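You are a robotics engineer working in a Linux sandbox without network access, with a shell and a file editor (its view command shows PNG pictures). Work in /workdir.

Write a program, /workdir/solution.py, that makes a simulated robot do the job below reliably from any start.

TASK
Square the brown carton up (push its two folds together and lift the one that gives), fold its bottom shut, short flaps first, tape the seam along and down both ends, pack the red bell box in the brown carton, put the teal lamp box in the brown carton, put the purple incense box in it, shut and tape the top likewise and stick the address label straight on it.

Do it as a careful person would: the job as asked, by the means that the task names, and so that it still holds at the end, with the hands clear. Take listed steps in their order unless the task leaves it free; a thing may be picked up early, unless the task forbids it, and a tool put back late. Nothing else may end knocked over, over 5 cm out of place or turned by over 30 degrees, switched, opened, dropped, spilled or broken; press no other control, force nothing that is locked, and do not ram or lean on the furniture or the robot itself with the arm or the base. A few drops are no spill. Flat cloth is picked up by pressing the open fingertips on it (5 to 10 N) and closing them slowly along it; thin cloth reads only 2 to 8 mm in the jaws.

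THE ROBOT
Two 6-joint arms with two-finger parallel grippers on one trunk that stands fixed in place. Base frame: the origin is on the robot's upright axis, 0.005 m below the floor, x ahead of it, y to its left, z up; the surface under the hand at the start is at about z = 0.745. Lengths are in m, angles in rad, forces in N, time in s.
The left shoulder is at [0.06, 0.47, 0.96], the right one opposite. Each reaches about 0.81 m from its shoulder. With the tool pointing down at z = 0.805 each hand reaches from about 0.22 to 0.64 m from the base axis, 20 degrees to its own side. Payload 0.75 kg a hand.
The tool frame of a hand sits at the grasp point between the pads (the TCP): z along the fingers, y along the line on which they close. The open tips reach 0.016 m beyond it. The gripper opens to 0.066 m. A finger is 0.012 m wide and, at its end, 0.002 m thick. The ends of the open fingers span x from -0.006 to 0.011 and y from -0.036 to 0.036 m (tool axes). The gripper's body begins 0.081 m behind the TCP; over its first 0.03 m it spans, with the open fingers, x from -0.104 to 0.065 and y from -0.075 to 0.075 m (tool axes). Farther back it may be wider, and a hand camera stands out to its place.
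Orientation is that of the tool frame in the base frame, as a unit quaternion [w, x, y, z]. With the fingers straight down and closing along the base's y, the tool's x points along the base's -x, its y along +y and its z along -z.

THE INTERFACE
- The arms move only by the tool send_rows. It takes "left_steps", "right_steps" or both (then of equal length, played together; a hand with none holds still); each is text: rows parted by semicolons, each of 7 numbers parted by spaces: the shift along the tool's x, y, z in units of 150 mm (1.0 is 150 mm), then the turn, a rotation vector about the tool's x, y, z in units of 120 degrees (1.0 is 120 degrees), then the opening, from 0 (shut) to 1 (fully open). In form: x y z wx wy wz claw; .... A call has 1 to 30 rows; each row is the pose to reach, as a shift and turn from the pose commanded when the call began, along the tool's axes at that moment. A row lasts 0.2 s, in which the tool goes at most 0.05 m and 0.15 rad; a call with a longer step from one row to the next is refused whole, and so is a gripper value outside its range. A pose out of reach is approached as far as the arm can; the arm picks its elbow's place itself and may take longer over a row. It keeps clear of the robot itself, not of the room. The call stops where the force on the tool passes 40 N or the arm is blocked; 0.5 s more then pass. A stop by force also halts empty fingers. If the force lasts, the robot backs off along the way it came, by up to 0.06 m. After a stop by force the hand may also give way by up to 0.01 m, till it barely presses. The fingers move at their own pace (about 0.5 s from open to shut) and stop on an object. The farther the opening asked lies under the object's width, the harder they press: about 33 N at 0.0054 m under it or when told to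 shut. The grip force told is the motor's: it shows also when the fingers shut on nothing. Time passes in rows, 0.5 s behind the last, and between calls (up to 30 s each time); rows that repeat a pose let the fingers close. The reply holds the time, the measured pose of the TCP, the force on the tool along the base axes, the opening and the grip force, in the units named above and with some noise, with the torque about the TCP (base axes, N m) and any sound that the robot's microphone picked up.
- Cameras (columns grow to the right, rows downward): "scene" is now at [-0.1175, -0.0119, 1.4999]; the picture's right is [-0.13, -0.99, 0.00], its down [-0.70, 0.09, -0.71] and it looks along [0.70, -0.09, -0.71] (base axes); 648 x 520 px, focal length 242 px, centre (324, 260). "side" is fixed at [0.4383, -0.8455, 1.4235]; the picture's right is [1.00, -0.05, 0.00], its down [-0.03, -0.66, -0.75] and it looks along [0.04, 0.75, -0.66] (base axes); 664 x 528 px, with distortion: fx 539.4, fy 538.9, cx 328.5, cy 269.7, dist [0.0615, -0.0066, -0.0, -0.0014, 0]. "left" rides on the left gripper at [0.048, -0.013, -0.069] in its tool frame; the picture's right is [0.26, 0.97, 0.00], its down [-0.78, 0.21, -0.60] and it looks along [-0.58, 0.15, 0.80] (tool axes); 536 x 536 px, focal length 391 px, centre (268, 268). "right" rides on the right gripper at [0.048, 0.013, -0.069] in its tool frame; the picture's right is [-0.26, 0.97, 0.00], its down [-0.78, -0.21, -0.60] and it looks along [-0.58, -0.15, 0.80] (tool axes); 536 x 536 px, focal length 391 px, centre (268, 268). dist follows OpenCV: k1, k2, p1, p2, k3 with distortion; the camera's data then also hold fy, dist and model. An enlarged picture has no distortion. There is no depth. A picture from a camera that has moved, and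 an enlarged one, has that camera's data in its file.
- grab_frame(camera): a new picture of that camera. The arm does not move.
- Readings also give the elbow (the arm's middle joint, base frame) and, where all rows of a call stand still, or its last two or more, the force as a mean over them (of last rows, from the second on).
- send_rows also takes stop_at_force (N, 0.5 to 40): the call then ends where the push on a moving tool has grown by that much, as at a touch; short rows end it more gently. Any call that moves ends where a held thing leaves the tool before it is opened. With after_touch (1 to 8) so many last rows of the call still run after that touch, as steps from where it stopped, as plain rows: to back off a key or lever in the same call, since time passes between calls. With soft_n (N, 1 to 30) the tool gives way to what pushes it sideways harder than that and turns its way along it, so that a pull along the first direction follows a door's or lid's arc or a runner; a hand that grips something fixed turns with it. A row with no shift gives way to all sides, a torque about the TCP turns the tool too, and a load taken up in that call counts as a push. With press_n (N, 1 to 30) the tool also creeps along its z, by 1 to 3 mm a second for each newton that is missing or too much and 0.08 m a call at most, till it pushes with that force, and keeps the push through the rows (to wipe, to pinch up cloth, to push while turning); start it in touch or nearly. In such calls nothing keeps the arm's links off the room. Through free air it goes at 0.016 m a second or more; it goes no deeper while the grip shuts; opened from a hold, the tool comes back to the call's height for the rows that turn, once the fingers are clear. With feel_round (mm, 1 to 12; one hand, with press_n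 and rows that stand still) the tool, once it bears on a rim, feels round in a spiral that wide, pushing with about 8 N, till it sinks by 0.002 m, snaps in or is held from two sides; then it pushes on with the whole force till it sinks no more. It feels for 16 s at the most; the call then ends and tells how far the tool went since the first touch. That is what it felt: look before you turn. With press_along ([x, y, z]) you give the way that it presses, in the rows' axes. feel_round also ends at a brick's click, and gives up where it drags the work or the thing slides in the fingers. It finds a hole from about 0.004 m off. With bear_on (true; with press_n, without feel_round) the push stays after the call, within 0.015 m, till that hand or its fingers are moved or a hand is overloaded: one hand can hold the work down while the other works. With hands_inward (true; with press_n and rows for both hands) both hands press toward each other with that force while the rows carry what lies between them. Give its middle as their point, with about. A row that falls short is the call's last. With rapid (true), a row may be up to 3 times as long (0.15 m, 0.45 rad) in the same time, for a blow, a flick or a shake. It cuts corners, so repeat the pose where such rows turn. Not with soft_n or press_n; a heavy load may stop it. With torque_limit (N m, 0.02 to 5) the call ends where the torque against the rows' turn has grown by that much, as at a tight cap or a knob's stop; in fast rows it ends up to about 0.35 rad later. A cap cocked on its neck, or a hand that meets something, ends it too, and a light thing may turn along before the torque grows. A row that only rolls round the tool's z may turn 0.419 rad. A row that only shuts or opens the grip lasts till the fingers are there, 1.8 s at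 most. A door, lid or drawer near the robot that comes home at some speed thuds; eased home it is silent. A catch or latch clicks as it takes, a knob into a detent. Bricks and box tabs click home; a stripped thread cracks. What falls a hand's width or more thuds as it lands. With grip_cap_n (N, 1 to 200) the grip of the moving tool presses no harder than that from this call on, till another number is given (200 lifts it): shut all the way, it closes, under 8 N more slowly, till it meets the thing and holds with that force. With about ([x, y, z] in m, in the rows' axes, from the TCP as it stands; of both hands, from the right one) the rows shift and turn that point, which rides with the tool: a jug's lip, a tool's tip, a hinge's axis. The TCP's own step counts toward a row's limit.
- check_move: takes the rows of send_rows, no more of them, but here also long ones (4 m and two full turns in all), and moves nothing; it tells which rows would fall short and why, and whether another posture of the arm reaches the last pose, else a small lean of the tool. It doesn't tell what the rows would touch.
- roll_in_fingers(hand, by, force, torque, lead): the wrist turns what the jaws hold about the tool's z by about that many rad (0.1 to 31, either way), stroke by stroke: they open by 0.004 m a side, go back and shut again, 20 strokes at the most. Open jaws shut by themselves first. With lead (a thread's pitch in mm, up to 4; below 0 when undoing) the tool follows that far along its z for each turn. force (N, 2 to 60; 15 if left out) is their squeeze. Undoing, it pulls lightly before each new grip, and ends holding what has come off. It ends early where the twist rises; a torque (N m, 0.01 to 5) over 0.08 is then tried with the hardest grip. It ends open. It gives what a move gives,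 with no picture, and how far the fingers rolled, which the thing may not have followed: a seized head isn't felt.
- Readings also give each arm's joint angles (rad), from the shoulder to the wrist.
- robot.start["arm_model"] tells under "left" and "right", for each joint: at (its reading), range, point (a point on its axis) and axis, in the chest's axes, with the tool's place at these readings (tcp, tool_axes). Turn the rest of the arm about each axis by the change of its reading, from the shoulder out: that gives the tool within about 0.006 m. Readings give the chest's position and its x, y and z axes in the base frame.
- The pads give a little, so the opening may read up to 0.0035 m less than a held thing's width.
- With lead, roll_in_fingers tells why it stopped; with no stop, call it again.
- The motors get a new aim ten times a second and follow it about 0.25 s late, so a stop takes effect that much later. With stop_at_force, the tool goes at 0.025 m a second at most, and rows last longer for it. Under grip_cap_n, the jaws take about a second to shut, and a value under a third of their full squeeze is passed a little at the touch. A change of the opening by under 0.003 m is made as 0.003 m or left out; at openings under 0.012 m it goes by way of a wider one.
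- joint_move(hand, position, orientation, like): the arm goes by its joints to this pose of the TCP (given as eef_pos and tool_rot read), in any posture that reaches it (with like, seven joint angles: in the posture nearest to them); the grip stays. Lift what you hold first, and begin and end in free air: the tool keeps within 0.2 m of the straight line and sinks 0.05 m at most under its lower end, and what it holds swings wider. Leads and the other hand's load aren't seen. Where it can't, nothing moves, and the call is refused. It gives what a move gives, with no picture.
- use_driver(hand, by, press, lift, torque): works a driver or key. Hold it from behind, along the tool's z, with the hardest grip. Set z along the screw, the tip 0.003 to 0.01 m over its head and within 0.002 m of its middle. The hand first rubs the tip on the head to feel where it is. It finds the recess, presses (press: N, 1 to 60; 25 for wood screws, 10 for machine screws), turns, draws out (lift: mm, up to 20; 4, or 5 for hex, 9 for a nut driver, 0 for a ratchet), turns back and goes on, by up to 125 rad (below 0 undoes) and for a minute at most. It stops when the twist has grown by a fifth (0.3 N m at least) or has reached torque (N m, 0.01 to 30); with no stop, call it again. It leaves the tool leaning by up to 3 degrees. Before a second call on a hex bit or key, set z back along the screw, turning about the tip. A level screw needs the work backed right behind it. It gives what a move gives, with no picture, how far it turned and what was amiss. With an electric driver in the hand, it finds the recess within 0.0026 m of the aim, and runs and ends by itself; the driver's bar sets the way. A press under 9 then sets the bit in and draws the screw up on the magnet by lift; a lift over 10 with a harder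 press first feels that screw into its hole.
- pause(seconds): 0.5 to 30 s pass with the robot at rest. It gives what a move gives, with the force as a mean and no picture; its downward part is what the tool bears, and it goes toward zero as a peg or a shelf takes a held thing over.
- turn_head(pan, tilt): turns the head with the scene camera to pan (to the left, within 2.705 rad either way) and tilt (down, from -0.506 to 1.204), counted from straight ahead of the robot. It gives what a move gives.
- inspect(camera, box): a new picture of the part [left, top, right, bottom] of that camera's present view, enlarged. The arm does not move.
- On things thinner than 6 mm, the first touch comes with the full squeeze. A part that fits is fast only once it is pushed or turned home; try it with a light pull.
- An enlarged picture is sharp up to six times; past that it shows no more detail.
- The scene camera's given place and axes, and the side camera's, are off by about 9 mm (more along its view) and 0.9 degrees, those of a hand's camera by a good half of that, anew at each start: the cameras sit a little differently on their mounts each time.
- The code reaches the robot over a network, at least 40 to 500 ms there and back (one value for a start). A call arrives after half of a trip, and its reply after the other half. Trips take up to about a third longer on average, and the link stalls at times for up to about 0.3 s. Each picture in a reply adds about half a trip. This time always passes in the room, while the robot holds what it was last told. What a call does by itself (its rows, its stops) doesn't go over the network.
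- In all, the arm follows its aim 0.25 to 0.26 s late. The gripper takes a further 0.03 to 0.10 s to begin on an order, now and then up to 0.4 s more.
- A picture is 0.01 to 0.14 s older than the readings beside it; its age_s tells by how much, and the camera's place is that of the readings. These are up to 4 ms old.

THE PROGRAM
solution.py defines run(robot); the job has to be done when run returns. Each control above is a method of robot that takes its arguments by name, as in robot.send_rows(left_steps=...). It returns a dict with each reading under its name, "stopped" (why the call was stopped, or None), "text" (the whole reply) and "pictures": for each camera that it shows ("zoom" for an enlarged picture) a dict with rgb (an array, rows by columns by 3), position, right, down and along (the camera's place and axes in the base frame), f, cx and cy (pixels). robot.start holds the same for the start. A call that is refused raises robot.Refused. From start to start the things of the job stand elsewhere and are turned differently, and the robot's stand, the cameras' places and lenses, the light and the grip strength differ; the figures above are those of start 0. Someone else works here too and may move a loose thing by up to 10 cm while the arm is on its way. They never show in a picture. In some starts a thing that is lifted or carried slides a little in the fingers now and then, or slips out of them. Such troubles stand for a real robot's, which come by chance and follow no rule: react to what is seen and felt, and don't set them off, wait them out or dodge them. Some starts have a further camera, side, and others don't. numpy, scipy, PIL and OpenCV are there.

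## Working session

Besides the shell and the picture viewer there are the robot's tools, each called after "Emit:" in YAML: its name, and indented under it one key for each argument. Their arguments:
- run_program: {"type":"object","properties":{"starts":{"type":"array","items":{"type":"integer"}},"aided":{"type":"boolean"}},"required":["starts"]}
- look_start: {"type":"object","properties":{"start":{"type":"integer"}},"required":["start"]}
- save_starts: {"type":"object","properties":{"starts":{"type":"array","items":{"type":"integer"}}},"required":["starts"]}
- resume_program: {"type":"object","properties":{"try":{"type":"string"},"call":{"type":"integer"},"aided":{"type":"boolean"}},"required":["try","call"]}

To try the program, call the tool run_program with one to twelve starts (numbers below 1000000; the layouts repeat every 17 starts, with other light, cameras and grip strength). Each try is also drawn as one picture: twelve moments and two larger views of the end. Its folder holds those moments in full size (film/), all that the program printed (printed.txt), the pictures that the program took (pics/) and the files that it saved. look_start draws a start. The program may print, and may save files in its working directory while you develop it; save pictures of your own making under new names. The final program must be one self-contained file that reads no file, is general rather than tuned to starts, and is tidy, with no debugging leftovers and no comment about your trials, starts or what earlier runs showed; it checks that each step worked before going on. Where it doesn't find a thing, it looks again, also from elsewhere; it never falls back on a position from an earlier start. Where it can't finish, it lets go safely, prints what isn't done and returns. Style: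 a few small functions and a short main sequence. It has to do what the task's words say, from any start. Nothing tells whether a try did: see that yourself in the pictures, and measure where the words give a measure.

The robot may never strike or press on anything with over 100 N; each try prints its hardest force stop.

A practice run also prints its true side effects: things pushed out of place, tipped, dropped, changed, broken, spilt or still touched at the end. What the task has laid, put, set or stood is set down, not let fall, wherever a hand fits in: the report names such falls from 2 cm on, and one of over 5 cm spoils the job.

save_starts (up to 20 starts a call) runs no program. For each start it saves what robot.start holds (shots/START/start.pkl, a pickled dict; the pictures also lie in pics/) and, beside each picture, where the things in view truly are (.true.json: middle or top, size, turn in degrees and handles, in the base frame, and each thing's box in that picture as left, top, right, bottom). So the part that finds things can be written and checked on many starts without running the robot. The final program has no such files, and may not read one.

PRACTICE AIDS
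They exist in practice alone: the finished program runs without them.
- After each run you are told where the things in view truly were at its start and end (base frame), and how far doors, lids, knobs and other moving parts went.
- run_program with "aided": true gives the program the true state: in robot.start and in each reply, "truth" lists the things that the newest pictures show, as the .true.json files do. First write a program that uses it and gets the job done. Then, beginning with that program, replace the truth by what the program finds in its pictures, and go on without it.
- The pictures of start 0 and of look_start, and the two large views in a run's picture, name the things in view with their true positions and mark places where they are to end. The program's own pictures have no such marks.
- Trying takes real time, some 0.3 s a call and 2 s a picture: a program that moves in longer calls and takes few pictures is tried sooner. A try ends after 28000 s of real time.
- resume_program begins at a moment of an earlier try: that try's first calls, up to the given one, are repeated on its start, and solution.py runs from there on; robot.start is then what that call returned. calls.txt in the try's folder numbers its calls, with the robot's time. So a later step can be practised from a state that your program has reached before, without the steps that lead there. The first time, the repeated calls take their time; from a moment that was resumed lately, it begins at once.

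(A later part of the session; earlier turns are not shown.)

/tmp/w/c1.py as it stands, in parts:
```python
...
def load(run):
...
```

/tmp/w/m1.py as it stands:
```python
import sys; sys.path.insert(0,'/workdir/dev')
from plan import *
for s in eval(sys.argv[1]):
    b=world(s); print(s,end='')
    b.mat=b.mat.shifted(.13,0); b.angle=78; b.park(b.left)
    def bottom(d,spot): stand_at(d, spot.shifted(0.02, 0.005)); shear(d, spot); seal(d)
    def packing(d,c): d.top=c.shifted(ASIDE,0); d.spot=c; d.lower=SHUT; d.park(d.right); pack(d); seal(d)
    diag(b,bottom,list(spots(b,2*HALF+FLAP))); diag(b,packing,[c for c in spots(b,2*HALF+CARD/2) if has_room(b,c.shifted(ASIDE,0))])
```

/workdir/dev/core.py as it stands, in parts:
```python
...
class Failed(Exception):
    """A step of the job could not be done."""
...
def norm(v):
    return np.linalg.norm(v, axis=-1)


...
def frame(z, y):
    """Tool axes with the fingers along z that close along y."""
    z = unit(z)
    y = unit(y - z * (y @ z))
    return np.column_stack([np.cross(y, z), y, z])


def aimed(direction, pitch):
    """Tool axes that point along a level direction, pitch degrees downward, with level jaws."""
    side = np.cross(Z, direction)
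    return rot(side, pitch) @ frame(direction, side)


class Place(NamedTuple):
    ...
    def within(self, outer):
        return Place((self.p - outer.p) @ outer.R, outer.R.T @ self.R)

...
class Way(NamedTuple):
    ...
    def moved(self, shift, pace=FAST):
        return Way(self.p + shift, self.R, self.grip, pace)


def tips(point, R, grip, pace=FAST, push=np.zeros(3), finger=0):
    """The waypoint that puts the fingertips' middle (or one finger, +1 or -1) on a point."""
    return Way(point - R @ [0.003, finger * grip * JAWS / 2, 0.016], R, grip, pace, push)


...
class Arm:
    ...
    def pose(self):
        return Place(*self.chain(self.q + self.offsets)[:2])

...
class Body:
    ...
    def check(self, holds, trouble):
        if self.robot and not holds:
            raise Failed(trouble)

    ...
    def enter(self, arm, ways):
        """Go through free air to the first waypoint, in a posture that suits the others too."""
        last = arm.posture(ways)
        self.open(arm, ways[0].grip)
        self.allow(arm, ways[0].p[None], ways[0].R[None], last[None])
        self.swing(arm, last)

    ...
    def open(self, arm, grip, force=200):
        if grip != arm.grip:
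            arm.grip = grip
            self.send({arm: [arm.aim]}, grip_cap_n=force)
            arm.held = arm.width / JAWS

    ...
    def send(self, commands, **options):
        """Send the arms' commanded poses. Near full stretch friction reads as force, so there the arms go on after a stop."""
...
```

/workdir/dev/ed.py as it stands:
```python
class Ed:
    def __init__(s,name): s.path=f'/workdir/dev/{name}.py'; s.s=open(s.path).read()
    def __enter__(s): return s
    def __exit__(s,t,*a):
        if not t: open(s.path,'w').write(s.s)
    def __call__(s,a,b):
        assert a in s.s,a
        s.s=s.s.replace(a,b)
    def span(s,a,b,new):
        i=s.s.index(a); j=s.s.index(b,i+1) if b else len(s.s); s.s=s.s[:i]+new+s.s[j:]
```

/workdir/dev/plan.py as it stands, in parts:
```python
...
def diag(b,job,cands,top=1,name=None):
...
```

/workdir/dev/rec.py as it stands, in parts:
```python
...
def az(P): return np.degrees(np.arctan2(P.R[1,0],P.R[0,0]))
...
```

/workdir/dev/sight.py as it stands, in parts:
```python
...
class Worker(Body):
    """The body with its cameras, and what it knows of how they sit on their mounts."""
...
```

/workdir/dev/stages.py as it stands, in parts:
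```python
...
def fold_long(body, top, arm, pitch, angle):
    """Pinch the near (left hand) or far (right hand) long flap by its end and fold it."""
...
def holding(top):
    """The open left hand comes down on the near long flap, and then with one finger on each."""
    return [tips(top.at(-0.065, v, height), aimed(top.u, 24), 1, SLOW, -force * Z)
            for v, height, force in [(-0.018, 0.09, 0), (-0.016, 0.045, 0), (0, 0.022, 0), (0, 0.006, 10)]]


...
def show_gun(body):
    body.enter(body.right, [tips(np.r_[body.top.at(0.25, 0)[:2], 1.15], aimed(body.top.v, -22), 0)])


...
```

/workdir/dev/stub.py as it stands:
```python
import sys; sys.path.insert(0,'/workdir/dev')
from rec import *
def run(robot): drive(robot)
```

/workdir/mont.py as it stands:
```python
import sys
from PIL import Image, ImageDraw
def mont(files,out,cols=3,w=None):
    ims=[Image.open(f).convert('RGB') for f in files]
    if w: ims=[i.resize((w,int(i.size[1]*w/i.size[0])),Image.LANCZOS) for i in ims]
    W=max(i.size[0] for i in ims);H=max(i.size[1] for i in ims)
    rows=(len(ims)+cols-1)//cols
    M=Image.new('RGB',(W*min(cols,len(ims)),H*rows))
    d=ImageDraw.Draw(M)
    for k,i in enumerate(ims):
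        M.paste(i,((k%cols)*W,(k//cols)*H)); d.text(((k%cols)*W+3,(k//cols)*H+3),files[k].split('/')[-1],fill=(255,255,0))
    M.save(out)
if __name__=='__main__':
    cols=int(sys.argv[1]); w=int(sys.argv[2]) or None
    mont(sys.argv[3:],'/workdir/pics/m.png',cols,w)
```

```bash
cd /workdir/dev
cat > /tmp/w/e1.py <<'E'
import sys; sys.path.insert(0,'/workdir/dev')
from ed import Ed
with Ed('stages') as e:
    e('''    body.go(body.left, tips(top.at(-0.078, -0.04, -0.01), aimed(top.u, 48), 0, SLOW))
''','''    aside = tips(top.at(-0.077, -0.04, -0.008), aimed(top.u, 47), 0, SLOW, -4 * Z)
    body.go(body.left, body.left.goal.moved(0.045 * Z - 0.02 * top.u, SLOW), aside.moved(0.045 * Z - 0.018 * top.u, STEADY), aside)
''')
    e.span('def fold_long(','def holding(','''def fold_long(body, top, arm, pitch, angle):
    """Pinch the near (left hand) or far (right hand) long flap by its end and fold it.

    The left hand first pushes its wall along, which swings the left short flap's corner out of the way."""
    def on_flap(angle, grip, out=0.095):
        fold = rot(-arm.side * top.u, angle)
        return tips(top.at(along - arm.side * out, -arm.side * SIDE) + fold @ (0.062 * Z), fold @ aimed(arm.side * top.u, pitch), grip, SLOW)

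    along = 0.0
    ways = [on_flap(0, 0.5, 0.15), on_flap(0, 0.5), on_flap(0, 0)]
    body.enter(arm, ways + [on_flap(angle, 0)])
    body.go(arm, *ways)
    body.check(arm.width > 0.0012, "a long flap is not in the hand")
    for along in arm.side * np.array([0, 0.005, 0.01]) + (arm is body.left) * 0.003 * max(1, 92 - body.angle):
        body.go(arm, *[on_flap(part, 0) for part in np.linspace(0, angle, 5)])
        if not body.robot or arm.width < 0.008 and arm.lag < 0.018:
            return on_flap
        body.go(arm, on_flap(angle / 2, 0))
    raise Failed("a long flap jams")


''')
    e('''aimed(body.top.v, -22), 0)])''','''aimed(body.top.v, pitch), 0)])''')
    e('def show_gun(body):','def show_gun(body, pitch=-22):')
    e('''    show_gun(body)
    body.send({arm: [arm.aim] * 10}, grip_cap_n=8)
    body.send({arm: [arm.aim] * 5}, grip_cap_n=200)
''','''    show_gun(body, -33)
    for squeeze in (26, 20, 15, 12, 9.5, 200):
        body.send({arm: [arm.aim] * 4}, grip_cap_n=squeeze)
''')
    e('''    body.go(left, ways[3])
''','''    body.go(left, ways[3])
    body.check(left.lag < 0.015, "the flaps do not lie flat")
''')
with Ed('core') as e:
    e('''    @property
    def goal(self):''','''    @property
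    def lag(self):
        return norm(self.pose.p - self.goal.p)

    @property
    def goal(self):''')
E
python3 /tmp/w/e1.py; OMP_NUM_THREADS=1 python3 /tmp/w/m1.py "[0,5,7,10,11,15]"; cp stub.py ../solution.py
```

```text
0   bottom 1/1 0s [ 0.27  -0.065] az-68  fold_long:281r q4 13; fold_long:282r q4 13
   packing 6/60 37s [ 0.32 -0.01] az-64  pass_on:514l feeder 4
5   bottom 1/1 0s [ 0.27  -0.065] az-68  hover:353r q5 13; lift_gun:357r q5 13; lift_gun:359r q5 13
   packing 5/38 26s [ 0.295 -0.01 ] az-64  pass_on:514l feeder 4
7   bottom 2/6 1s [ 0.27 -0.09] az-68  roll:395r arm 14; stand_up:159r far 14
   packing 6/44 25s [ 0.295 -0.065] az-72  pass_on:514l feeder 4
10   bottom 1/1 0s [ 0.27  -0.065] az-68  fold_long:281r q4 12; fold_long:282r q4 12
   packing 19/57 36s [ 0.32 -0.01] az-68  pass_on:514l feeder 4; fold_short:255l far 5; tape_left_end:413l q1 5
11   bottom 17/45 7s [ 0.295 -0.04 ] az-68  hover:353r q5 4; lift_gun:357r q5 4; lift_gun:359r platform 4
   packing 8/36 21s [ 0.295 -0.04 ] az-68  hover:353r q5 4; lift_gun:357r q5 4; lift_gun:359r platform 4
15   bottom 1/57 3s [ 0.27 -0.09] az-64  fold_long:281r q4 2; fold_long:282r q4 2
   packing 2/57 29s [ 0.295 -0.09 ] az-64  pass_on:514l feeder 4
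```

Emit:
run_program:
  starts: [22,24,27,28,29,32]
  aided: true

```text
start 22: the program ran to its end; ended at 292 s after 109 calls; force stops 0; side effects: none; picture: runs/087_start22/film.png
truly, at the start (base frame, m): brown carton middle [0.407, -0.077, 0.735], turned -79.0 degrees; red bell box middle [0.443, 0.223, 0.783], turned -86.0 degrees; brown carton inside top [0.363, -0.086, 0.822], turned -79.0 degrees; teal lamp box middle [0.449, 0.123, 0.775], turned -86.0 degrees; purple incense box middle [0.531, 0.178, 0.763], turned -86.0 degrees; address label middle [0.306, 0.164, 0.82], turned -86.0 degrees; label feeder middle [0.332, 0.166, 0.783], turned -86.0 degrees; brown carton left bottom flap middle [0.312, -0.059, 0.742], turned to 0.0 degrees (shut 90.0, open 0.0); brown carton front bottom flap middle [0.315, -0.095, 0.735], turned to 0.0 degrees (shut 90.0, open 0.0); brown carton left wall middle [0.4, -0.043, 0.742], turned to 2.0 degrees (shut 90.0, open 0.0); order board middle [0.401, 0.17, 0.739], turned -86.0 degrees; brown carton back bottom flap middle [0.346, -0.262, 0.745], turned to 0.0 degrees (shut 90.0, open 0.0); brown carton back wall middle [0.438, -0.244, 0.745], turned to 178.0 degrees (shut 90.0, open 0.0); brown carton left top flap middle [0.489, -0.026, 0.742], turned to 0.0 degrees (shut 90.0, open 0.0); brown carton front top flap middle [0.499, -0.06, 0.735], turned to 0.0 degrees (shut 90.0, open 0.0); brown carton right bottom flap middle [0.356, -0.295, 0.738], turned to -0.0 degrees (shut 90.0, open 0.0)
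truly, at the end (base frame, m): brown carton middle [0.413, -0.171, 0.735], turned -73.0 degrees; red bell box middle [0.443, 0.224, 0.783], turned -87.0 degrees; brown carton inside top [0.37, -0.184, 0.822], turned -73.0 degrees; teal lamp box middle [0.449, 0.124, 0.775], turned -87.0 degrees; purple incense box middle [0.531, 0.179, 0.763], turned -87.0 degrees; address label middle [0.306, 0.166, 0.82], turned -87.0 degrees; red tape gun middle [0.526, -0.528, 0.774], turned 17.0 degrees; brown carton back wall middle [0.463, -0.334, 0.745], turned to 178.0 degrees (shut 90.0, open 0.0); brown carton right bottom flap middle [0.387, -0.394, 0.738], turned to 0.2 degrees (shut 90.0, open 0.0); brown carton back bottom flap middle [0.373, -0.361, 0.745], turned to -0.0 degrees (shut 90.0, open 0.0); brown carton back top flap middle [0.552, -0.306, 0.745], turned to 0.0 degrees (shut 90.0, open 0.0); tape gun board middle [0.562, -0.518, 0.739], turned -73.0 degrees; brown carton front bottom flap middle [0.323, -0.199, 0.735], turned to 0.0 degrees (shut 90.0, open 0.0); brown carton left wall middle [0.402, -0.138, 0.742], turned to 2.0 degrees (shut 90.0, open 0.0); brown carton front top flap middle [0.502, -0.144, 0.735], turned to 0.0 degrees (shut 90.0, open 0.0); brown carton left bottom flap middle [0.316, -0.164, 0.742], turned to 0.1 degrees (shut 90.0, open 0.0)
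truly, parts that move: brown carton left bottom flap turns from 90 (shut) to 0 (open) degrees: 0 at the start, 0 to 0.1 on the way, 0.1 at the end; brown carton front bottom flap turns from 90 (shut) to 0 (open) degrees: 0 at the start, 0 to 0 on the way, 0 at the end; brown carton left wall turns from 90 (shut) to 0 (open) degrees: 2 at the start, 2 to 2 on the way, 2 at the end; brown carton back bottom flap turns from 90 (shut) to 0 (open) degrees: 0 at the start, 0 to 0 on the way, -0 at the end; brown carton back wall turns from 90 (shut) to 0 (open) degrees: 178 at the start, 178 to 178 on the way, 178 at the end; brown carton left top flap turns from 90 (shut) to 0 (open) degrees: 0 at the start, 0 to 0.1 on the way, 0.1 at the end; brown carton front top flap turns from 90 (shut) to 0 (open) degrees: 0 at the start, 0 to 0 on the way, 0 at the end; brown carton right bottom flap turns from 90 (shut) to 0 (open) degrees: -0 at the start, -0 to 0.2 on the way, 0.2 at the end

start 24: the program ran to its end; ended at 252 s after 91 calls; force stops 0; side effects: none; picture: runs/087_start24/film.png
truly, at the start (base frame, m): brown carton middle [0.397, -0.072, 0.742], turned -80.0 degrees; red bell box middle [0.46, 0.238, 0.789], turned -81.0 degrees; brown carton inside top [0.353, -0.08, 0.828], turned -80.0 degrees; teal lamp box middle [0.476, 0.139, 0.782], turned -81.0 degrees; purple incense box middle [0.552, 0.202, 0.77], turned -81.0 degrees; address label middle [0.33, 0.166, 0.827], turned -81.0 degrees; label feeder middle [0.355, 0.17, 0.789], turned -81.0 degrees; order board middle [0.423, 0.181, 0.746], turned -81.0 degrees; brown carton left bottom flap middle [0.302, -0.054, 0.748], turned to 0.0 degrees (shut 90.0, open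 0.0); brown carton front bottom flap middle [0.305, -0.089, 0.742], turned to 0.0 degrees (shut 90.0, open 0.0); brown carton left wall middle [0.391, -0.038, 0.748], turned to 2.0 degrees (shut 90.0, open 0.0); brown carton back bottom flap middle [0.336, -0.256, 0.751], turned to 0.0 degrees (shut 90.0, open 0.0); brown carton back wall middle [0.428, -0.239, 0.751], turned to 178.0 degrees (shut 90.0, open 0.0); brown carton right bottom flap middle [0.346, -0.29, 0.745], turned to -0.0 degrees (shut 90.0, open 0.0); brown carton left top flap middle [0.479, -0.021, 0.748], turned to 0.0 degrees (shut 90.0, open 0.0); brown carton front top flap middle [0.49, -0.055, 0.742], turned to 0.0 degrees (shut 90.0, open 0.0)
truly, at the end (base frame, m): brown carton middle [0.397, -0.072, 0.742], turned -80.0 degrees; red bell box middle [0.46, 0.238, 0.789], turned -81.0 degrees; brown carton inside top [0.353, -0.08, 0.828], turned -80.0 degrees; teal lamp box middle [0.476, 0.139, 0.782], turned -81.0 degrees; purple incense box middle [0.552, 0.202, 0.77], turned -81.0 degrees; address label middle [0.33, 0.166, 0.827], turned -81.0 degrees; red tape gun middle [0.497, -0.505, 0.781], turned 9.0 degrees; brown carton right wall middle [0.435, -0.274, 0.745], turned to 2.0 degrees (shut 90.0, open 0.0); tape gun board middle [0.534, -0.5, 0.746], turned -81.0 degrees; brown carton back wall middle [0.428, -0.239, 0.751], turned to 178.0 degrees (shut 90.0, open 0.0); brown carton right top flap middle [0.523, -0.257, 0.745], turned to -0.0 degrees (shut 90.0, open 0.0); brown carton right bottom flap middle [0.346, -0.29, 0.745], turned to -0.0 degrees (shut 90.0, open 0.0); brown carton back top flap middle [0.52, -0.222, 0.751], turned to 0.0 degrees (shut 90.0,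 open 0.0); label feeder middle [0.355, 0.17, 0.789], turned -81.0 degrees; brown carton back bottom flap middle [0.336, -0.256, 0.751], turned to 0.0 degrees (shut 90.0, open 0.0)
truly, parts that move: brown carton left bottom flap turns from 90 (shut) to 0 (open) degrees: 0 at the start, 0 to 0 on the way, 0 at the end; brown carton front bottom flap turns from 90 (shut) to 0 (open) degrees: 0 at the start, 0 to 0 on the way, 0 at the end; brown carton left wall turns from 90 (shut) to 0 (open) degrees: 2 at the start, 2 to 2 on the way, 2 at the end; brown carton back bottom flap turns from 90 (shut) to 0 (open) degrees: 0 at the start, 0 to 0 on the way, 0 at the end; brown carton back wall turns from 90 (shut) to 0 (open) degrees: 178 at the start, 178 to 178 on the way, 178 at the end; brown carton right bottom flap turns from 90 (shut) to 0 (open) degrees: -0 at the start, -0 to -0 on the way, -0 at the end; brown carton left top flap turns from 90 (shut) to 0 (open) degrees: 0 at the start, 0 to 0 on the way, 0 at the end; brown carton front top flap turns from 90 (shut) to 0 (open) degrees: 0 at the start, 0 to 0 on the way, 0 at the end

start 27: the program ran to its end; ended at 658 s after 244 calls; force stops 0; side effects: order gun is still touched; carton back bottom is still touched; carton front bottom is still touched; picture: runs/087_start27/film.png
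truly, at the start (base frame, m): brown carton middle [0.395, -0.15, 0.749], turned -69.0 degrees; red bell box middle [0.482, 0.181, 0.797], turned -88.0 degrees; brown carton inside top [0.354, -0.166, 0.836], turned -69.0 degrees; teal lamp box middle [0.485, 0.081, 0.79], turned -88.0 degrees; purple incense box middle [0.568, 0.133, 0.778], turned -88.0 degrees; address label middle [0.343, 0.127, 0.835], turned -88.0 degrees; brown carton left bottom flap middle [0.299, -0.15, 0.756], turned to 0.0 degrees (shut 90.0, open 0.0); brown carton left wall middle [0.382, -0.117, 0.756], turned to 2.0 degrees (shut 90.0, open 0.0); brown carton front bottom flap middle [0.308, -0.184, 0.749], turned to 0.0 degrees (shut 90.0, open 0.0); label feeder middle [0.369, 0.128, 0.797], turned -88.0 degrees; brown carton left top flap middle [0.466, -0.085, 0.756], turned to 0.0 degrees (shut 90.0, open 0.0); brown carton front top flap middle [0.483, -0.116, 0.749], turned to 0.0 degrees (shut 90.0, open 0.0); brown carton back bottom flap middle [0.369, -0.342, 0.759], turned to 0.0 degrees (shut 90.0, open 0.0); brown carton back wall middle [0.456, -0.308, 0.759], turned to 178.0 degrees (shut 90.0, open 0.0); order board middle [0.438, 0.13, 0.754], turned -88.0 degrees; brown carton right bottom flap middle [0.385, -0.374, 0.752], turned to -0.0 degrees (shut 90.0, open 0.0)
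truly, at the end (base frame, m): brown carton middle [0.254, -0.111, 0.884], turned -82.0 degrees; red bell box middle [0.482, 0.181, 0.797], turned -88.0 degrees; brown carton inside top [0.34, -0.099, 0.929], turned -82.0 degrees; teal lamp box middle [0.485, 0.081, 0.79], turned -88.0 degrees; purple incense box middle [0.568, 0.134, 0.778], turned -88.0 degrees; address label middle [0.343, 0.127, 0.835], turned -88.0 degrees; brown carton left bottom flap middle [0.328, -0.023, 0.931], turned to 89.7 degrees (shut 90.0, open 0.0); brown carton left wall middle [0.324, 0.02, 0.884], turned to 88.2 degrees (shut 90.0, open 0.0); brown carton front bottom flap middle [0.297, -0.105, 0.935], turned to 90.0 degrees (shut 90.0, open 0.0); brown carton back bottom flap middle [0.384, -0.097, 0.935], turned to 90.0 degrees (shut 90.0, open 0.0); red tape gun middle [0.453, -0.378, 1.079], turned 20.0 degrees; brown carton back wall middle [0.427, -0.091, 0.884], turned to 91.8 degrees (shut 90.0, open 0.0); brown carton right bottom flap middle [0.353, -0.179, 0.931], turned to 90.0 degrees (shut 90.0, open 0.0); brown carton left top flap middle [0.324, 0.019, 0.794], turned to 1.2 degrees (shut 90.0, open 0.0); brown carton front top flap middle [0.255, -0.111, 0.79], turned to 0.4 degrees (shut 90.0, open 0.0); brown carton back top flap middle [0.427, -0.091, 0.79], turned to -0.0 degrees (shut 90.0, open 0.0)
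truly, parts that move: brown carton left bottom flap turns from 90 (shut) to 0 (open) degrees: 0 at the start, 0 to 106.2 on the way, 89.7 at the end; brown carton left wall turns from 90 (shut) to 0 (open) degrees: 2 at the start, 2 to 135 on the way, 88.2 at the end; brown carton front bottom flap turns from 90 (shut) to 0 (open) degrees: 0 at the start, -0.3 to 90.3 on the way, 90 at the end; brown carton left top flap turns from 90 (shut) to 0 (open) degrees: 0 at the start, 0 to 3.8 on the way, 1.2 at the end; brown carton front top flap turns from 90 (shut) to 0 (open) degrees: 0 at the start, -1.5 to 0.7 on the way, 0.4 at the end; brown carton back bottom flap turns from 90 (shut) to 0 (open) degrees: 0 at the start, -3.6 to 90.3 on the way, 90 at the end; brown carton back wall turns from 90 (shut) to 0 (open) degrees: 178 at the start, 45 to 178 on the way, 91.8 at the end; brown carton right bottom flap turns from 90 (shut) to 0 (open) degrees: -0 at the start, -0.2 to 149.7 on the way, 90 at the end

start 28: the program ran to its end; ended at 236 s after 90 calls; force stops 0; side effects: none; picture: runs/087_start28/film.png
truly, at the start (base frame, m): brown carton middle [0.415, -0.123, 0.732], turned -114.0 degrees; red bell box middle [0.55, 0.154, 0.779], turned -104.0 degrees; brown carton inside top [0.374, -0.105, 0.818], turned -114.0 degrees; teal lamp box middle [0.526, 0.057, 0.772], turned -104.0 degrees; purple incense box middle [0.62, 0.085, 0.76], turned -104.0 degrees; address label middle [0.402, 0.139, 0.817], turned -104.0 degrees; label feeder middle [0.427, 0.133, 0.779], turned -104.0 degrees; order board middle [0.494, 0.116, 0.736], turned -104.0 degrees; red tape gun middle [0.334, -0.532, 0.771], turned -14.0 degrees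; brown carton left bottom flap middle [0.346, -0.054, 0.739], turned to 0.0 degrees (shut 90.0, open 0.0); tape gun board middle [0.351, -0.54, 0.736], turned -103.0 degrees; brown carton right top flap middle [0.414, -0.347, 0.735], turned to -0.0 degrees (shut 90.0, open 0.0); brown carton left wall middle [0.429, -0.091, 0.739], turned to 2.0 degrees (shut 90.0, open 0.0); brown carton front bottom flap middle [0.329, -0.085, 0.732], turned to 0.0 degrees (shut 90.0, open 0.0); brown carton back top flap middle [0.432, -0.316, 0.742], turned to 0.0 degrees (shut 90.0, open 0.0); brown carton back wall middle [0.346, -0.278, 0.742], turned to 178.0 degrees (shut 90.0, open 0.0)
truly, at the end (base frame, m): brown carton middle [0.415, -0.123, 0.732], turned -114.0 degrees; red bell box middle [0.55, 0.154, 0.779], turned -104.0 degrees; brown carton inside top [0.374, -0.105, 0.818], turned -114.0 degrees; teal lamp box middle [0.526, 0.057, 0.772], turned -104.0 degrees; purple incense box middle [0.62, 0.085, 0.76], turned -104.0 degrees; address label middle [0.402, 0.139, 0.817], turned -104.0 degrees; lantern plinth middle [0.795, -0.35, 1.415], turned -104.0 degrees; lantern parts board middle [0.825, -0.358, 1.351], turned -104.0 degrees; brown carton back top flap middle [0.432, -0.316, 0.742], turned to 0.0 degrees (shut 90.0, open 0.0); red tape gun middle [0.334, -0.532, 0.771], turned -14.0 degrees; brown carton back wall middle [0.346, -0.278, 0.742], turned to 178.0 degrees (shut 90.0, open 0.0)
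truly, parts that move: brown carton left bottom flap turns from 90 (shut) to 0 (open) degrees: 0 at the start, 0 to 0 on the way, 0 at the end; brown carton right top flap turns from 90 (shut) to 0 (open) degrees: -0 at the start, -0 to -0 on the way, -0 at the end; brown carton left wall turns from 90 (shut) to 0 (open) degrees: 2 at the start, 2 to 2 on the way, 2 at the end; brown carton front bottom flap turns from 90 (shut) to 0 (open) degrees: 0 at the start, 0 to 0 on the way, 0 at the end; brown carton back top flap turns from 90 (shut) to 0 (open) degrees: 0 at the start, 0 to 0 on the way, 0 at the end; brown carton back wall turns from 90 (shut) to 0 (open) degrees: 178 at the start, 178 to 178 on the way, 178 at the end; brown carton back bottom flap turns from 90 (shut) to 0 (open) degrees: 0 at the start, 0 to 0 on the way, 0 at the end; brown carton front top flap turns from 90 (shut) to 0 (open) degrees: 0 at the start, 0 to 0 on the way, 0 at the end

start 29: the program ran to its end; ended at 231 s after 100 calls; force stops 0; side effects: none; picture: runs/087_start29/film.png
truly, at the start (base frame, m): brown carton middle [0.385, -0.217, 0.736], turned -91.0 degrees; red bell box middle [0.514, 0.124, 0.784], turned -99.0 degrees; brown carton inside top [0.341, -0.217, 0.823], turned -91.0 degrees; teal lamp box middle [0.497, 0.025, 0.776], turned -99.0 degrees; purple incense box middle [0.589, 0.061, 0.764], turned -99.0 degrees; address label middle [0.367, 0.098, 0.821], turned -99.0 degrees; brown carton left bottom flap middle [0.296, -0.181, 0.743], turned to 0.0 degrees (shut 90.0, open 0.0); brown carton left wall middle [0.386, -0.182, 0.743], turned to 2.0 degrees (shut 90.0, open 0.0); brown carton front bottom flap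 middle [0.292, -0.216, 0.736], turned to 0.0 degrees (shut 90.0, open 0.0); brown carton back wall middle [0.383, -0.387, 0.746], turned to 178.0 degrees (shut 90.0, open 0.0); brown carton back bottom flap middle [0.29, -0.386, 0.746], turned to 0.0 degrees (shut 90.0, open 0.0); brown carton left top flap middle [0.476, -0.183, 0.743], turned to 0.0 degrees (shut 90.0, open 0.0); brown carton front top flap middle [0.479, -0.218, 0.736], turned to 0.0 degrees (shut 90.0, open 0.0); brown carton back top flap middle [0.477, -0.388, 0.746], turned to 0.0 degrees (shut 90.0, open 0.0); label feeder middle [0.393, 0.093, 0.784], turned -99.0 degrees
truly, at the end (base frame, m): brown carton middle [0.391, -0.199, 0.736], turned -92.0 degrees; red bell box middle [0.514, 0.124, 0.784], turned -99.0 degrees; brown carton inside top [0.346, -0.198, 0.823], turned -92.0 degrees; teal lamp box middle [0.497, 0.025, 0.776], turned -99.0 degrees; purple incense box middle [0.589, 0.061, 0.764], turned -99.0 degrees; address label middle [0.367, 0.098, 0.821], turned -99.0 degrees; brown carton left wall middle [0.392, -0.164, 0.743], turned to 2.0 degrees (shut 90.0, open 0.0); brown carton left bottom flap middle [0.302, -0.162, 0.743], turned to 0.0 degrees (shut 90.0, open 0.0); brown carton right wall middle [0.385, -0.404, 0.739], turned to 2.0 degrees (shut 90.0, open 0.0); brown carton right bottom flap middle [0.295, -0.402, 0.739], turned to -0.0 degrees (shut 90.0, open 0.0); red tape gun middle [0.343, -0.636, 0.775], turned -1.0 degrees; brown carton front bottom flap middle [0.297, -0.197, 0.736], turned to 0.0 degrees (shut 90.0, open 0.0); brown carton left top flap middle [0.482, -0.167, 0.743], turned to 0.0 degrees (shut 90.0, open 0.0); brown carton back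 wall middle [0.386, -0.369, 0.746], turned to 178.0 degrees (shut 90.0, open 0.0); tape gun board middle [0.38, -0.637, 0.74], turned -91.0 degrees; brown carton right top flap middle [0.475, -0.407, 0.739], turned to -0.0 degrees (shut 90.0, open 0.0)
truly, parts that move: brown carton left bottom flap turns from 90 (shut) to 0 (open) degrees: 0 at the start, 0 to 0 on the way, 0 at the end; brown carton left wall turns from 90 (shut) to 0 (open) degrees: 2 at the start, 2 to 2 on the way, 2 at the end; brown carton front bottom flap turns from 90 (shut) to 0 (open) degrees: 0 at the start, 0 to 0 on the way, 0 at the end; brown carton back wall turns from 90 (shut) to 0 (open) degrees: 178 at the start, 178 to 178 on the way, 178 at the end; brown carton back bottom flap turns from 90 (shut) to 0 (open) degrees: 0 at the start, 0 to 0 on the way, 0 at the end; brown carton left top flap turns from 90 (shut) to 0 (open) degrees: 0 at the start, 0 to 0 on the way, 0 at the end; brown carton front top flap turns from 90 (shut) to 0 (open) degrees: 0 at the start, 0 to 0 on the way, 0 at the end; brown carton back top flap turns from 90 (shut) to 0 (open) degrees: 0 at the start, 0 to 0 on the way, 0 at the end

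start 32: the program ran to its end; ended at 276 s after 107 calls; force stops 0; side effects: none; picture: runs/087_start32/film.png
truly, at the start (base frame, m): brown carton middle [0.471, -0.164, 0.738], turned -88.0 degrees; red bell box middle [0.524, 0.153, 0.786], turned -88.0 degrees; brown carton inside top [0.426, -0.166, 0.825], turned -88.0 degrees; teal lamp box middle [0.528, 0.053, 0.778], turned -88.0 degrees; purple incense box middle [0.611, 0.106, 0.766], turned -88.0 degrees; address label middle [0.386, 0.098, 0.823], turned -88.0 degrees; label feeder middle [0.412, 0.099, 0.786], turned -88.0 degrees; order board middle [0.481, 0.102, 0.742], turned -88.0 degrees; brown carton left bottom flap middle [0.38, -0.132, 0.745], turned to 0.0 degrees (shut 90.0, open 0.0); brown carton front bottom flap middle [0.377, -0.168, 0.738], turned to 0.0 degrees (shut 90.0, open 0.0); brown carton back bottom flap middle [0.384, -0.337, 0.748], turned to 0.0 degrees (shut 90.0, open 0.0); brown carton left wall middle [0.47, -0.129, 0.745], turned to 2.0 degrees (shut 90.0, open 0.0); brown carton right bottom flap middle [0.389, -0.372, 0.741], turned to -0.0 degrees (shut 90.0, open 0.0); brown carton back wall middle [0.477, -0.334, 0.748], turned to 178.0 degrees (shut 90.0, open 0.0); brown carton right wall middle [0.479, -0.369, 0.741], turned to 2.0 degrees (shut 90.0, open 0.0)
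truly, at the end (base frame, m): brown carton middle [0.476, -0.238, 0.738], turned -86.0 degrees; red bell box middle [0.524, 0.153, 0.786], turned -88.0 degrees; brown carton inside top [0.431, -0.241, 0.825], turned -86.0 degrees; teal lamp box middle [0.528, 0.053, 0.778], turned -88.0 degrees; purple incense box middle [0.611, 0.106, 0.766], turned -88.0 degrees; address label middle [0.386, 0.098, 0.823], turned -88.0 degrees; red tape gun middle [0.473, -0.613, 0.777], turned 4.0 degrees; brown carton right wall middle [0.49, -0.443, 0.741], turned to 2.0 degrees (shut 90.0, open 0.0); brown carton back wall middle [0.488, -0.408, 0.748], turned to 178.0 degrees (shut 90.0, open 0.0); brown carton right bottom flap middle [0.4, -0.449, 0.741], turned to 0.1 degrees (shut 90.0, open 0.0); brown carton back bottom flap middle [0.394, -0.414, 0.748], turned to 0.2 degrees (shut 90.0, open 0.0); brown carton right top flap middle [0.58, -0.436, 0.741], turned to 0.3 degrees (shut 90.0, open 0.0); tape gun board middle [0.509, -0.612, 0.742], turned -86.0 degrees; brown carton back top flap middle [0.581, -0.401, 0.748], turned to 0.1 degrees (shut 90.0, open 0.0); brown carton front bottom flap middle [0.382, -0.245, 0.738], turned to 0.1 degrees (shut 90.0, open 0.0); brown carton front top flap middle [0.569, -0.232, 0.738], turned to 0.5 degrees (shut 90.0, open 0.0)
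truly, parts that move: brown carton left bottom flap turns from 90 (shut) to 0 (open) degrees: 0 at the start, 0 to 0.1 on the way, 0.1 at the end; brown carton front bottom flap turns from 90 (shut) to 0 (open) degrees: 0 at the start, 0 to 0.1 on the way, 0.1 at the end; brown carton back bottom flap turns from 90 (shut) to 0 (open) degrees: 0 at the start, 0 to 0.2 on the way, 0.2 at the end; brown carton left wall turns from 90 (shut) to 0 (open) degrees: 2 at the start, 2 to 2 on the way, 2 at the end; brown carton right bottom flap turns from 90 (shut) to 0 (open) degrees: -0 at the start, -0 to 0.1 on the way, 0.1 at the end; brown carton back wall turns from 90 (shut) to 0 (open) degrees: 178 at the start, 178 to 178 on the way, 178 at the end; brown carton right wall turns from 90 (shut) to 0 (open) degrees: 2 at the start, 2 to 2 on the way, 2 at the end; brown carton back top flap turns from 90 (shut) to 0 (open) degrees: 0 at the start, 0 to 0.1 on the way, 0.1 at the end
```

```bash
cd /workdir; for d in runs/087*; do echo $d; grep "^==" $d/log.txt | tail -1; grep FAILED $d/log.txt | cut -c1-250; done
```

```text
runs/087_start22
== 1 square call 92 t=227
FAILED Failed('there is no place where the arms can work') choose:313 < best:317 < square:141 [0.413, -0.171, 0.735] y-73.0 t0 lw=2
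runs/087_start24
== 1 square call 91 t=252
FAILED Failed('there is no place where the arms can work') choose:313 < best:317 < square:141 [0.397, -0.072, 0.742] y-80.0 t0 
runs/087_start27
== 5 lay_tape call 215 t=585
FAILED Failed('the right hand cannot reach its work') allow:395 < follow:423 < move:410 < go:413 < roll:395 < tape_right_half:401 < lay_tape:448 [0.254, -0.111, 0.884] y-82.0 t90 bbf=90 fbf=90 lbf=90 lw=88 rbf=90
runs/087_start28
== 1 square call 90 t=236
FAILED Failed('there is no place where the arms can work') choose:313 < best:317 < square:141 [0.415, -0.123, 0.732] y-114.0 t0 
runs/087_start29
== 1 square call 89 t=205
FAILED Failed('the right hand cannot reach its work') allow:395 < follow:423 < move:410 < together:416 < push_open:124 < best:317 < square:141 [0.391, -0.199, 0.736] y-92.0 t0 lw=2
runs/087_start32
== 1 square call 89 t=207
FAILED Failed('there is no place where the arms can work') choose:313 < best:317 < square:141 [0.476, -0.238, 0.738] y-86.0 t0 
```

```bash
cd /workdir; for s in 22 27 29 32; do echo "## $s"; sed -n '/== 1/,$p' runs/087_start$s/log.txt | sed 's/ [bflr][bt]f=90//g; s/  */ /g' | grep -v "FAILED\|overbend" | cut -c1-150; done; for s in 22 27 32; do echo "## $s"; grep "lead\|push_open" runs/087_start$s/trace.txt | sed 's/  */ /g'; done; python3 dev/fk.py 087_start32 1 96 101 mat | sed 's/  */ /g'
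```

```text
## 22
== 1 square call 92 t=227
 chose push_open [0, 0.1, 16, 0] room -1 cpu 1
[98] lying carton [0.88] moved[0 0] -0 2.1 err[0 0] -0 0 lw=2
[109] lying carton [0.8] moved[ 24 -11] 7 1.9 err[1 0] 1 0 lw=2
## 27
== 1 square call 88 t=217
 chose push_open [-0.02, 0.1, 16, 0] room 4 cpu 3
[93] lying carton [0.77] moved[ 1 -1] -0 3.4 err[-2 1] -0 0 
[100] lying carton [0.8] moved[1 0] 0 3.1 err[-1 0] -0 0 lw=2
[111] lying carton [0.59] moved[101 8] 1 73.4 err[-4 13] 1 0 lw=79
== 2 set_square call 112 t=305
 chose work_at (array([ 0.27, -0.07]), 21, 'az', -68) room 13 cpu 0
[113] lying carton [0.61] moved[17 -1] -1 80.2 err[ 2 -3] 0 0 lw=79
 chose stand_up [0, -30] room 22 cpu 0
[128] standing carton [0.68] moved[ 6 -4] 4 88.9 err[2 1 1] -1 90 
[144] standing carton [0.71] moved[-1 2] -0 90.2 err[3 3 1] 0 90 lw=90
== 3 fold_flaps call 145 t=402
[166] standing carton [0.71] moved[ 2 -2] -2 90.3 err[5 0 1] -1 90 lbf=106 lw=88 rbf=91
 chose <lambda> 38 room 12 cpu 0
[195] standing carton [0.66] moved[2 2] -1 90.7 err[2 1 1] -1 90 lw=89 rbf=91
== 4 take_gun call 196 t=540
 chose lift_gun 0 room 20 cpu 0
[201] tape gun [0.84] moved[0 0] -0 err[ 3 -8] 1 
== 5 lay_tape call 215 t=585
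[218] tape gun in the hand [0.67] moved[0 5] -8 err[3 0 6] 0 
[219] standing carton [0.74] moved[2 1] 1 89.4 err[3 0 1] -0 90 lw=89 rbf=91
[221] rips 1 fk 141,2,-39 -71 true 136,1,-42 -71 dh -5,-4,-2 F8,-5,-15
[222] rips 0 fk 134,0,-41 -70 true 128,-3,-44 -70 dh -6,-3,-2 F9,-7,-14
[223] rips 0 fk 126,-4,-41 -70 true 121,-6,-46 -69 dh -6,-4,-2 F9,-4,-17
[224] rips 0 fk 120,-7,-42 -70 true 115,-8,-49 -69 dh -6,-4,-1 F9,-6,-15
[227] lay_tape:450: heard: snap
[230] tape gun in the hand [0.74] moved[ 0 -1] 1 err[3 0 6] 4 
[231] standing carton [0.71] moved[-22 -5] -2 89.7 err[1 1 1] -2 90 lw=89
[234] rips 1 fk 130,-3,-39 -71 true 125,-2,-46 -69 dh -6,-5,-1 F6,-4,-17
[236] rips 1 fk 110,0,28 -8 true 113,-2,21 -7 dh -2,-4,-5 F3,2,-14
[238] rips 2 fk 26,-1,-4 -3 true 106,0,-16 19 dh -13,-6,-12 F-1,-18,-2
[239] lay_tape:450: heard: snap
[242] tape gun in the hand [0.69] moved[10 2] -5 err[2 1 6] -1 
[243] standing carton [0.7] moved[-30 -21] -9 89.1 err[ 3 -3 1] 0 90 lw=88
## 29
== 1 square call 89 t=205
 chose push_open [-0.02, 0.08, 16, 15] room 9 cpu 2
[93] lying carton [0.62] moved[3 9] -2 1.3 err[ 3 -1] -1 0 lw=2
[100] lying carton [0.71] moved[-1 1] 0 -0.084 err[ 4 -1] -0 0 lw=2
## 32
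== 1 square call 89 t=207
 chose push_open [0, 0.08, 16, 15] room 3 cpu 1
[96] lying carton [0.82] moved[ 0 -2] 0 2.5 err[-2 0] 0 0 lw=2
[107] lying carton [0.75] moved[5 4] 2 1.8 err[0 0] 0 0 
## 22
99 244 push_open:124 | l F[-6 8 7] w66 | r F[-2 0 3] w46 [0.407, -0.077, 0.735] y-79.0 t0 lw=2
100 251 lead:119 | l F[-8 9 8] w66 | r F[-2 1 -7] w46 [0.417, -0.139, 0.735] y-78.0 t0 lw=2
101 253 lead:119 | l F[-10 13 11] w66 | r F[-2 1 -7] w46 [0.413, -0.171, 0.735] y-73.0 t0 lw=2
102 260 lead:119 | l F[ 8 -11 -9] w66 | r F[-12 -6 -2] w46 [0.413, -0.171, 0.735] y-73.0 t0 lw=2
103 264 lead:119 | l F[ 8 -10 -9] w66 | r F[2 1 5] w46 [0.413, -0.171, 0.735] y-73.0 t0 lw=2
104 277 push_open:130 | l F[ 8 -11 -9] w66 | r F[2 1 4] w46 [0.413, -0.171, 0.735] y-73.0 t0 lw=2
105 283 push_open:131 | l F[ 8 -11 -9] w66 | r F[ 3 1 -3] w46 [0.413, -0.171, 0.735] y-73.0 t0 lw=2
106 285 push_open:132 | l F[ 9 -10 -8] w66 | r F[-1 1 -8] w46 [0.413, -0.171, 0.735] y-73.0 t0 lw=2
107 291 push_open:133 | l F[ 0 -1 -8] w66 | r F[-1 0 -7] w46 [0.413, -0.171, 0.735] y-73.0 t0 lw=2
108 292 push_open:133 | l F[-2 2 -8] w66 | r F[-2 0 -8] w46 [0.413, -0.171, 0.735] y-73.0 t0 lw=2
## 27
101 248 push_open:124 | l F[-5 10 7] w66 | r F[2 1 4] w46 [0.389, -0.134, 0.749] y-69.0 t0 lw=2
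102 255 lead:119 | l F[-11 19 14] w66 | r F[ 4 -9 -4] w46 [0.414, -0.186, 0.774] y-69.0 t12 lw=2
103 257 lead:119 | l F[-6 13 13] w66 | r F[ 4 -5 -3] w46 [0.43, -0.218, 0.757] y-70.0 t3 lw=32
104 264 lead:119 | l F[ 0 4 -1] w65 | r F[ 11 -12 6] w46 [0.423, -0.209, 0.749] y-69.0 t0 lw=71
105 269 lead:119 | l F[ 1 1 -5] w65 | r F[ 3 -2 18] w46 [0.454, -0.29, 0.753] y-69.0 t2 lw=135
106 282 push_open:130 | l F[ 2 2 -5] w65 | r F[ 5 -2 18] w46 [0.455, -0.29, 0.753] y-69.0 t2 lw=135
107 288 push_open:131 | l F[ 2 1 -2] w66 | r F[-9 -1 5] w46 [0.46, -0.304, 0.749] y-69.0 t0 lw=79
108 290 push_open:132 | l F[ 5 -8 -8] w66 | r F[ 2 1 -7] w46 [0.46, -0.304, 0.749] y-69.0 t0 lw=79
109 296 push_open:133 | l F[11 -2 6] w66 | r F[ 1 0 -7] w46 [0.46, -0.304, 0.749] y-69.0 t0 lw=79
110 297 push_open:133 | l F[10 -2 4] w66 | r F[ 1 1 -6] w46 [0.46, -0.304, 0.749] y-69.0 t0 lw=79
## 32
97 228 push_open:124 | l F[-13 20 12] w66 | r F[3 0 3] w46 [0.471, -0.164, 0.738] y-88.0 t0 lw=2
98 234 lead:119 | l F[ 2 -4 4] w66 | r F[-3 1 -8] w46 [0.467, -0.201, 0.738] y-84.0 t0 lw=2
99 237 lead:119 | l F[-6 9 10] w66 | r F[-3 1 -8] w46 [0.475, -0.238, 0.738] y-86.0 t0 lw=2
100 244 lead:119 | l F[ 7 -11 -10] w66 | r F[-13 -3 -2] w46 [0.476, -0.238, 0.738] y-86.0 t0 lw=2
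101 248 lead:119 | l F[ 7 -11 -11] w66 | r F[4 0 5] w46 [0.476, -0.238, 0.738] y-86.0 t0 lw=2
102 261 push_open:130 | l F[ 8 -10 -11] w66 | r F[4 1 4] w46 [0.476, -0.238, 0.738] y-86.0 t0 lw=2
103 267 push_open:131 | l F[ 7 -11 -10] w66 | r F[-12 1 -1] w46 [0.476, -0.238, 0.738] y-86.0 t0 lw=2
104 269 push_open:132 | l F[ 8 -11 -9] w66 | r F[-2 1 -8] w46 [0.476, -0.238, 0.738] y-86.0 t0 lw=2
105 275 push_open:133 | l F[10 -2 5] w66 | r F[-2 2 -7] w46 [0.476, -0.238, 0.738] y-86.0 t0 
106 276 push_open:133 | l F[10 -3 5] w66 | r F[-1 1 -8] w46 [0.476, -0.238, 0.738] y-86.0 t0 
97 send l[-99 -30 9] w66 F[-21 -12 12] r[307 -22 3] w46 F[0 3 3] lw=2
98 send l[-57 -25 24] w66 F[4 2 3] r[314 -22 75] w46 F[-1 -3 -8] lw=2
99 send l[-28 -16 30] w66 F[-10 -5 10] r[326 -23 112] w46 F[-1 -3 -8] lw=2
100 send l[-61 -22 30] w66 F[ 12 6 -10] r[224 -22 152] w46 F[ 2 -13 -2] lw=2
101 send l[-62 -22 30] w66 F[ 11 7 -11] r[157 -21 122] w46 F[0 4 5] lw=2
```

```bash
cd /workdir
grep -H "gauge\|tape gun \[\|order board" runs/087*/log.txt | sed 's/runs.087_start//; s/.log.txt//; s/  */ /g'; cat > /tmp/w/e1.py <<'E'
import sys; sys.path.insert(0,'/workdir/dev')
from ed import Ed
with Ed('plan') as e:
    e('REC={}','''def saved(run,k):
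    _,n,st=pickle.load(open(glob.glob(f'/workdir/runs/{run}/state_{k}_*')[0],'rb')); b=Worker.__new__(Worker); b.angle=2; b.__dict__.update(st); b.robot=None; return b
REC={}''')
E
python3 /tmp/w/e1.py; cat > /tmp/w/m2.py <<'E'
import sys; sys.path.insert(0,'/workdir/dev')
from plan import *
for s in ['085_start6','087_start22','087_start24','087_start28']:
    b=saved(s,1); print(s,(b.gun.within(b.mat).p*1000).round(),round(az(b.gun.within(b.mat))))
    for sh in (0,.015,.028): diag(b,partial(push_open,force=16),list(itertools.product([sh], (0.1, 0.08), (16,), (0, 15, -15))),name='sq')
E
OMP_NUM_THREADS=1 python3 /tmp/w/m2.py
```

```text
22:[12] order board [0.74] moved[-1 3] -0 
22: gauge [ 1.4 4.5 -0.1] -0.06 [-3. -1. -0.] [1. 1. 0.]
22:[87] order board [0.78] moved[ 0 13] -0 
22:[91] tape gun [0.91] moved[102 -64] 15 err[4 0] 1 
24:[12] order board [0.79] moved[ 0 -1] 0 
24: gauge [ 4.7 -1.6 -0.8] -0.51 [-3. 2. 0.] [ 4. 0. -0.]
24:[86] order board [0.88] moved[ 8 -6] -0 
24:[90] tape gun [0.91] moved[-20 -24] -0 err[1 0] 0 
27:[12] order board [0.62] moved[ 1 -1] 1 
27: gauge [-1. -3.3 1. ] -0.3 [-5. 1. 1.] [-0. -1. -0.]
27:[83] order board [0.72] moved[7 5] -0 
27:[87] tape gun [0.8] moved[ 2 -7] 12 err[ 3 -8] 1 
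27:[201] tape gun [0.84] moved[0 0] -0 err[ 3 -8] 1 
28:[12] order board [0.56] moved[-1 9] 2 
28: gauge [ 1.1 -1.1 2.1] -0.06 [-6. 1. 0.] [ 1. -1. -0.]
28:[85] order board [0.57] moved[-4 15] -0 
28:[89] tape gun [0.55] moved[-8 11] -0 err[-7 21] 1 
29:[12] order board [0.56] moved[-3 11] -2 
29: gauge [-1.8 0.1 0.2] 0.05 [-4. -2. -0.] [4. 1. 0.]
29:[84] order board [0.7] moved[-14 11] -1 
29:[88] tape gun [0.64] moved[ 6 -25] 9 
32:[12] order board [0.77] moved[-1 -1] -0 
32: gauge [ 2.1 2.8 -1.8] 0.15 [ 0. 2. -1.] [3. 1. 1.]
32:[84] order board [0.89] moved[ 15 -13] -0 
32:[88] tape gun [0.84] moved[-20 3] -0 err[-1 0] 0 
085_start6 [435.   0.  40.] 92
   sq 0/6 0s (0, 0.1, 16, 15) lead:119l feeder -16; push_open:124l feeder -12; push_open:132l feeder 5
   sq 0/6 0s (0.015, 0.1, 16, 15) hover:115l arm -32; lead:119l feeder -2; push_open:124l feeder 0
   sq 0/6 0s (0.028, 0.1, 16, 15) hover:115l arm -32; push_open:124r gun -12; lead:119r gun -9
087_start22 [490. -57.  40.] 98
   sq 0/6 0s (0, 0.1, 16, 0) lead:119l feeder -6; push_open:124l feeder -4
   sq 0/6 0s (0.015, 0.1, 16, 0) hover:115l arm -32
   sq 0/6 0s (0.028, 0.1, 16, 15) hover:115l arm -32; lead:119l jerk -4
087_start24 [460. -75.  40.] 89
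   sq 0/6 0s (0, 0.1, 16, 0) lead:119l feeder -13; push_open:124l feeder -11
   sq 0/6 0s (0.015, 0.1, 16, 15) hover:115l arm -32; lead:119l feeder 2; lead:119l jerk 2
   sq 0/6 0s (0.028, 0.1, 16, 15) hover:115l arm -32
087_start28 [424. -12.  40.] 101
   sq 0/6 0s (0, 0.1, 16, 15) lead:119l feeder -15; push_open:124l feeder -12; push_open:124r gun -1
   sq 0/6 0s (0.015, 0.1, 16, 15) hover:115l arm -32; push_open:124r gun -16; lead:119r gun -13
   sq 0/6 0s (0.028, 0.1, 16, 15) hover:115l arm -32; lead:119r gun -19; push_open:124r gun -19
```

```bash
cd /workdir; python3 mont.py 3 440 runs/087_start28/p/089.png runs/087_start27/p/087.png runs/085_start12/p/087.png runs/087_start28/p/085.png runs/087_start27/p/111.png runs/087_start29/p/100.png
```

```text
(no output)
```

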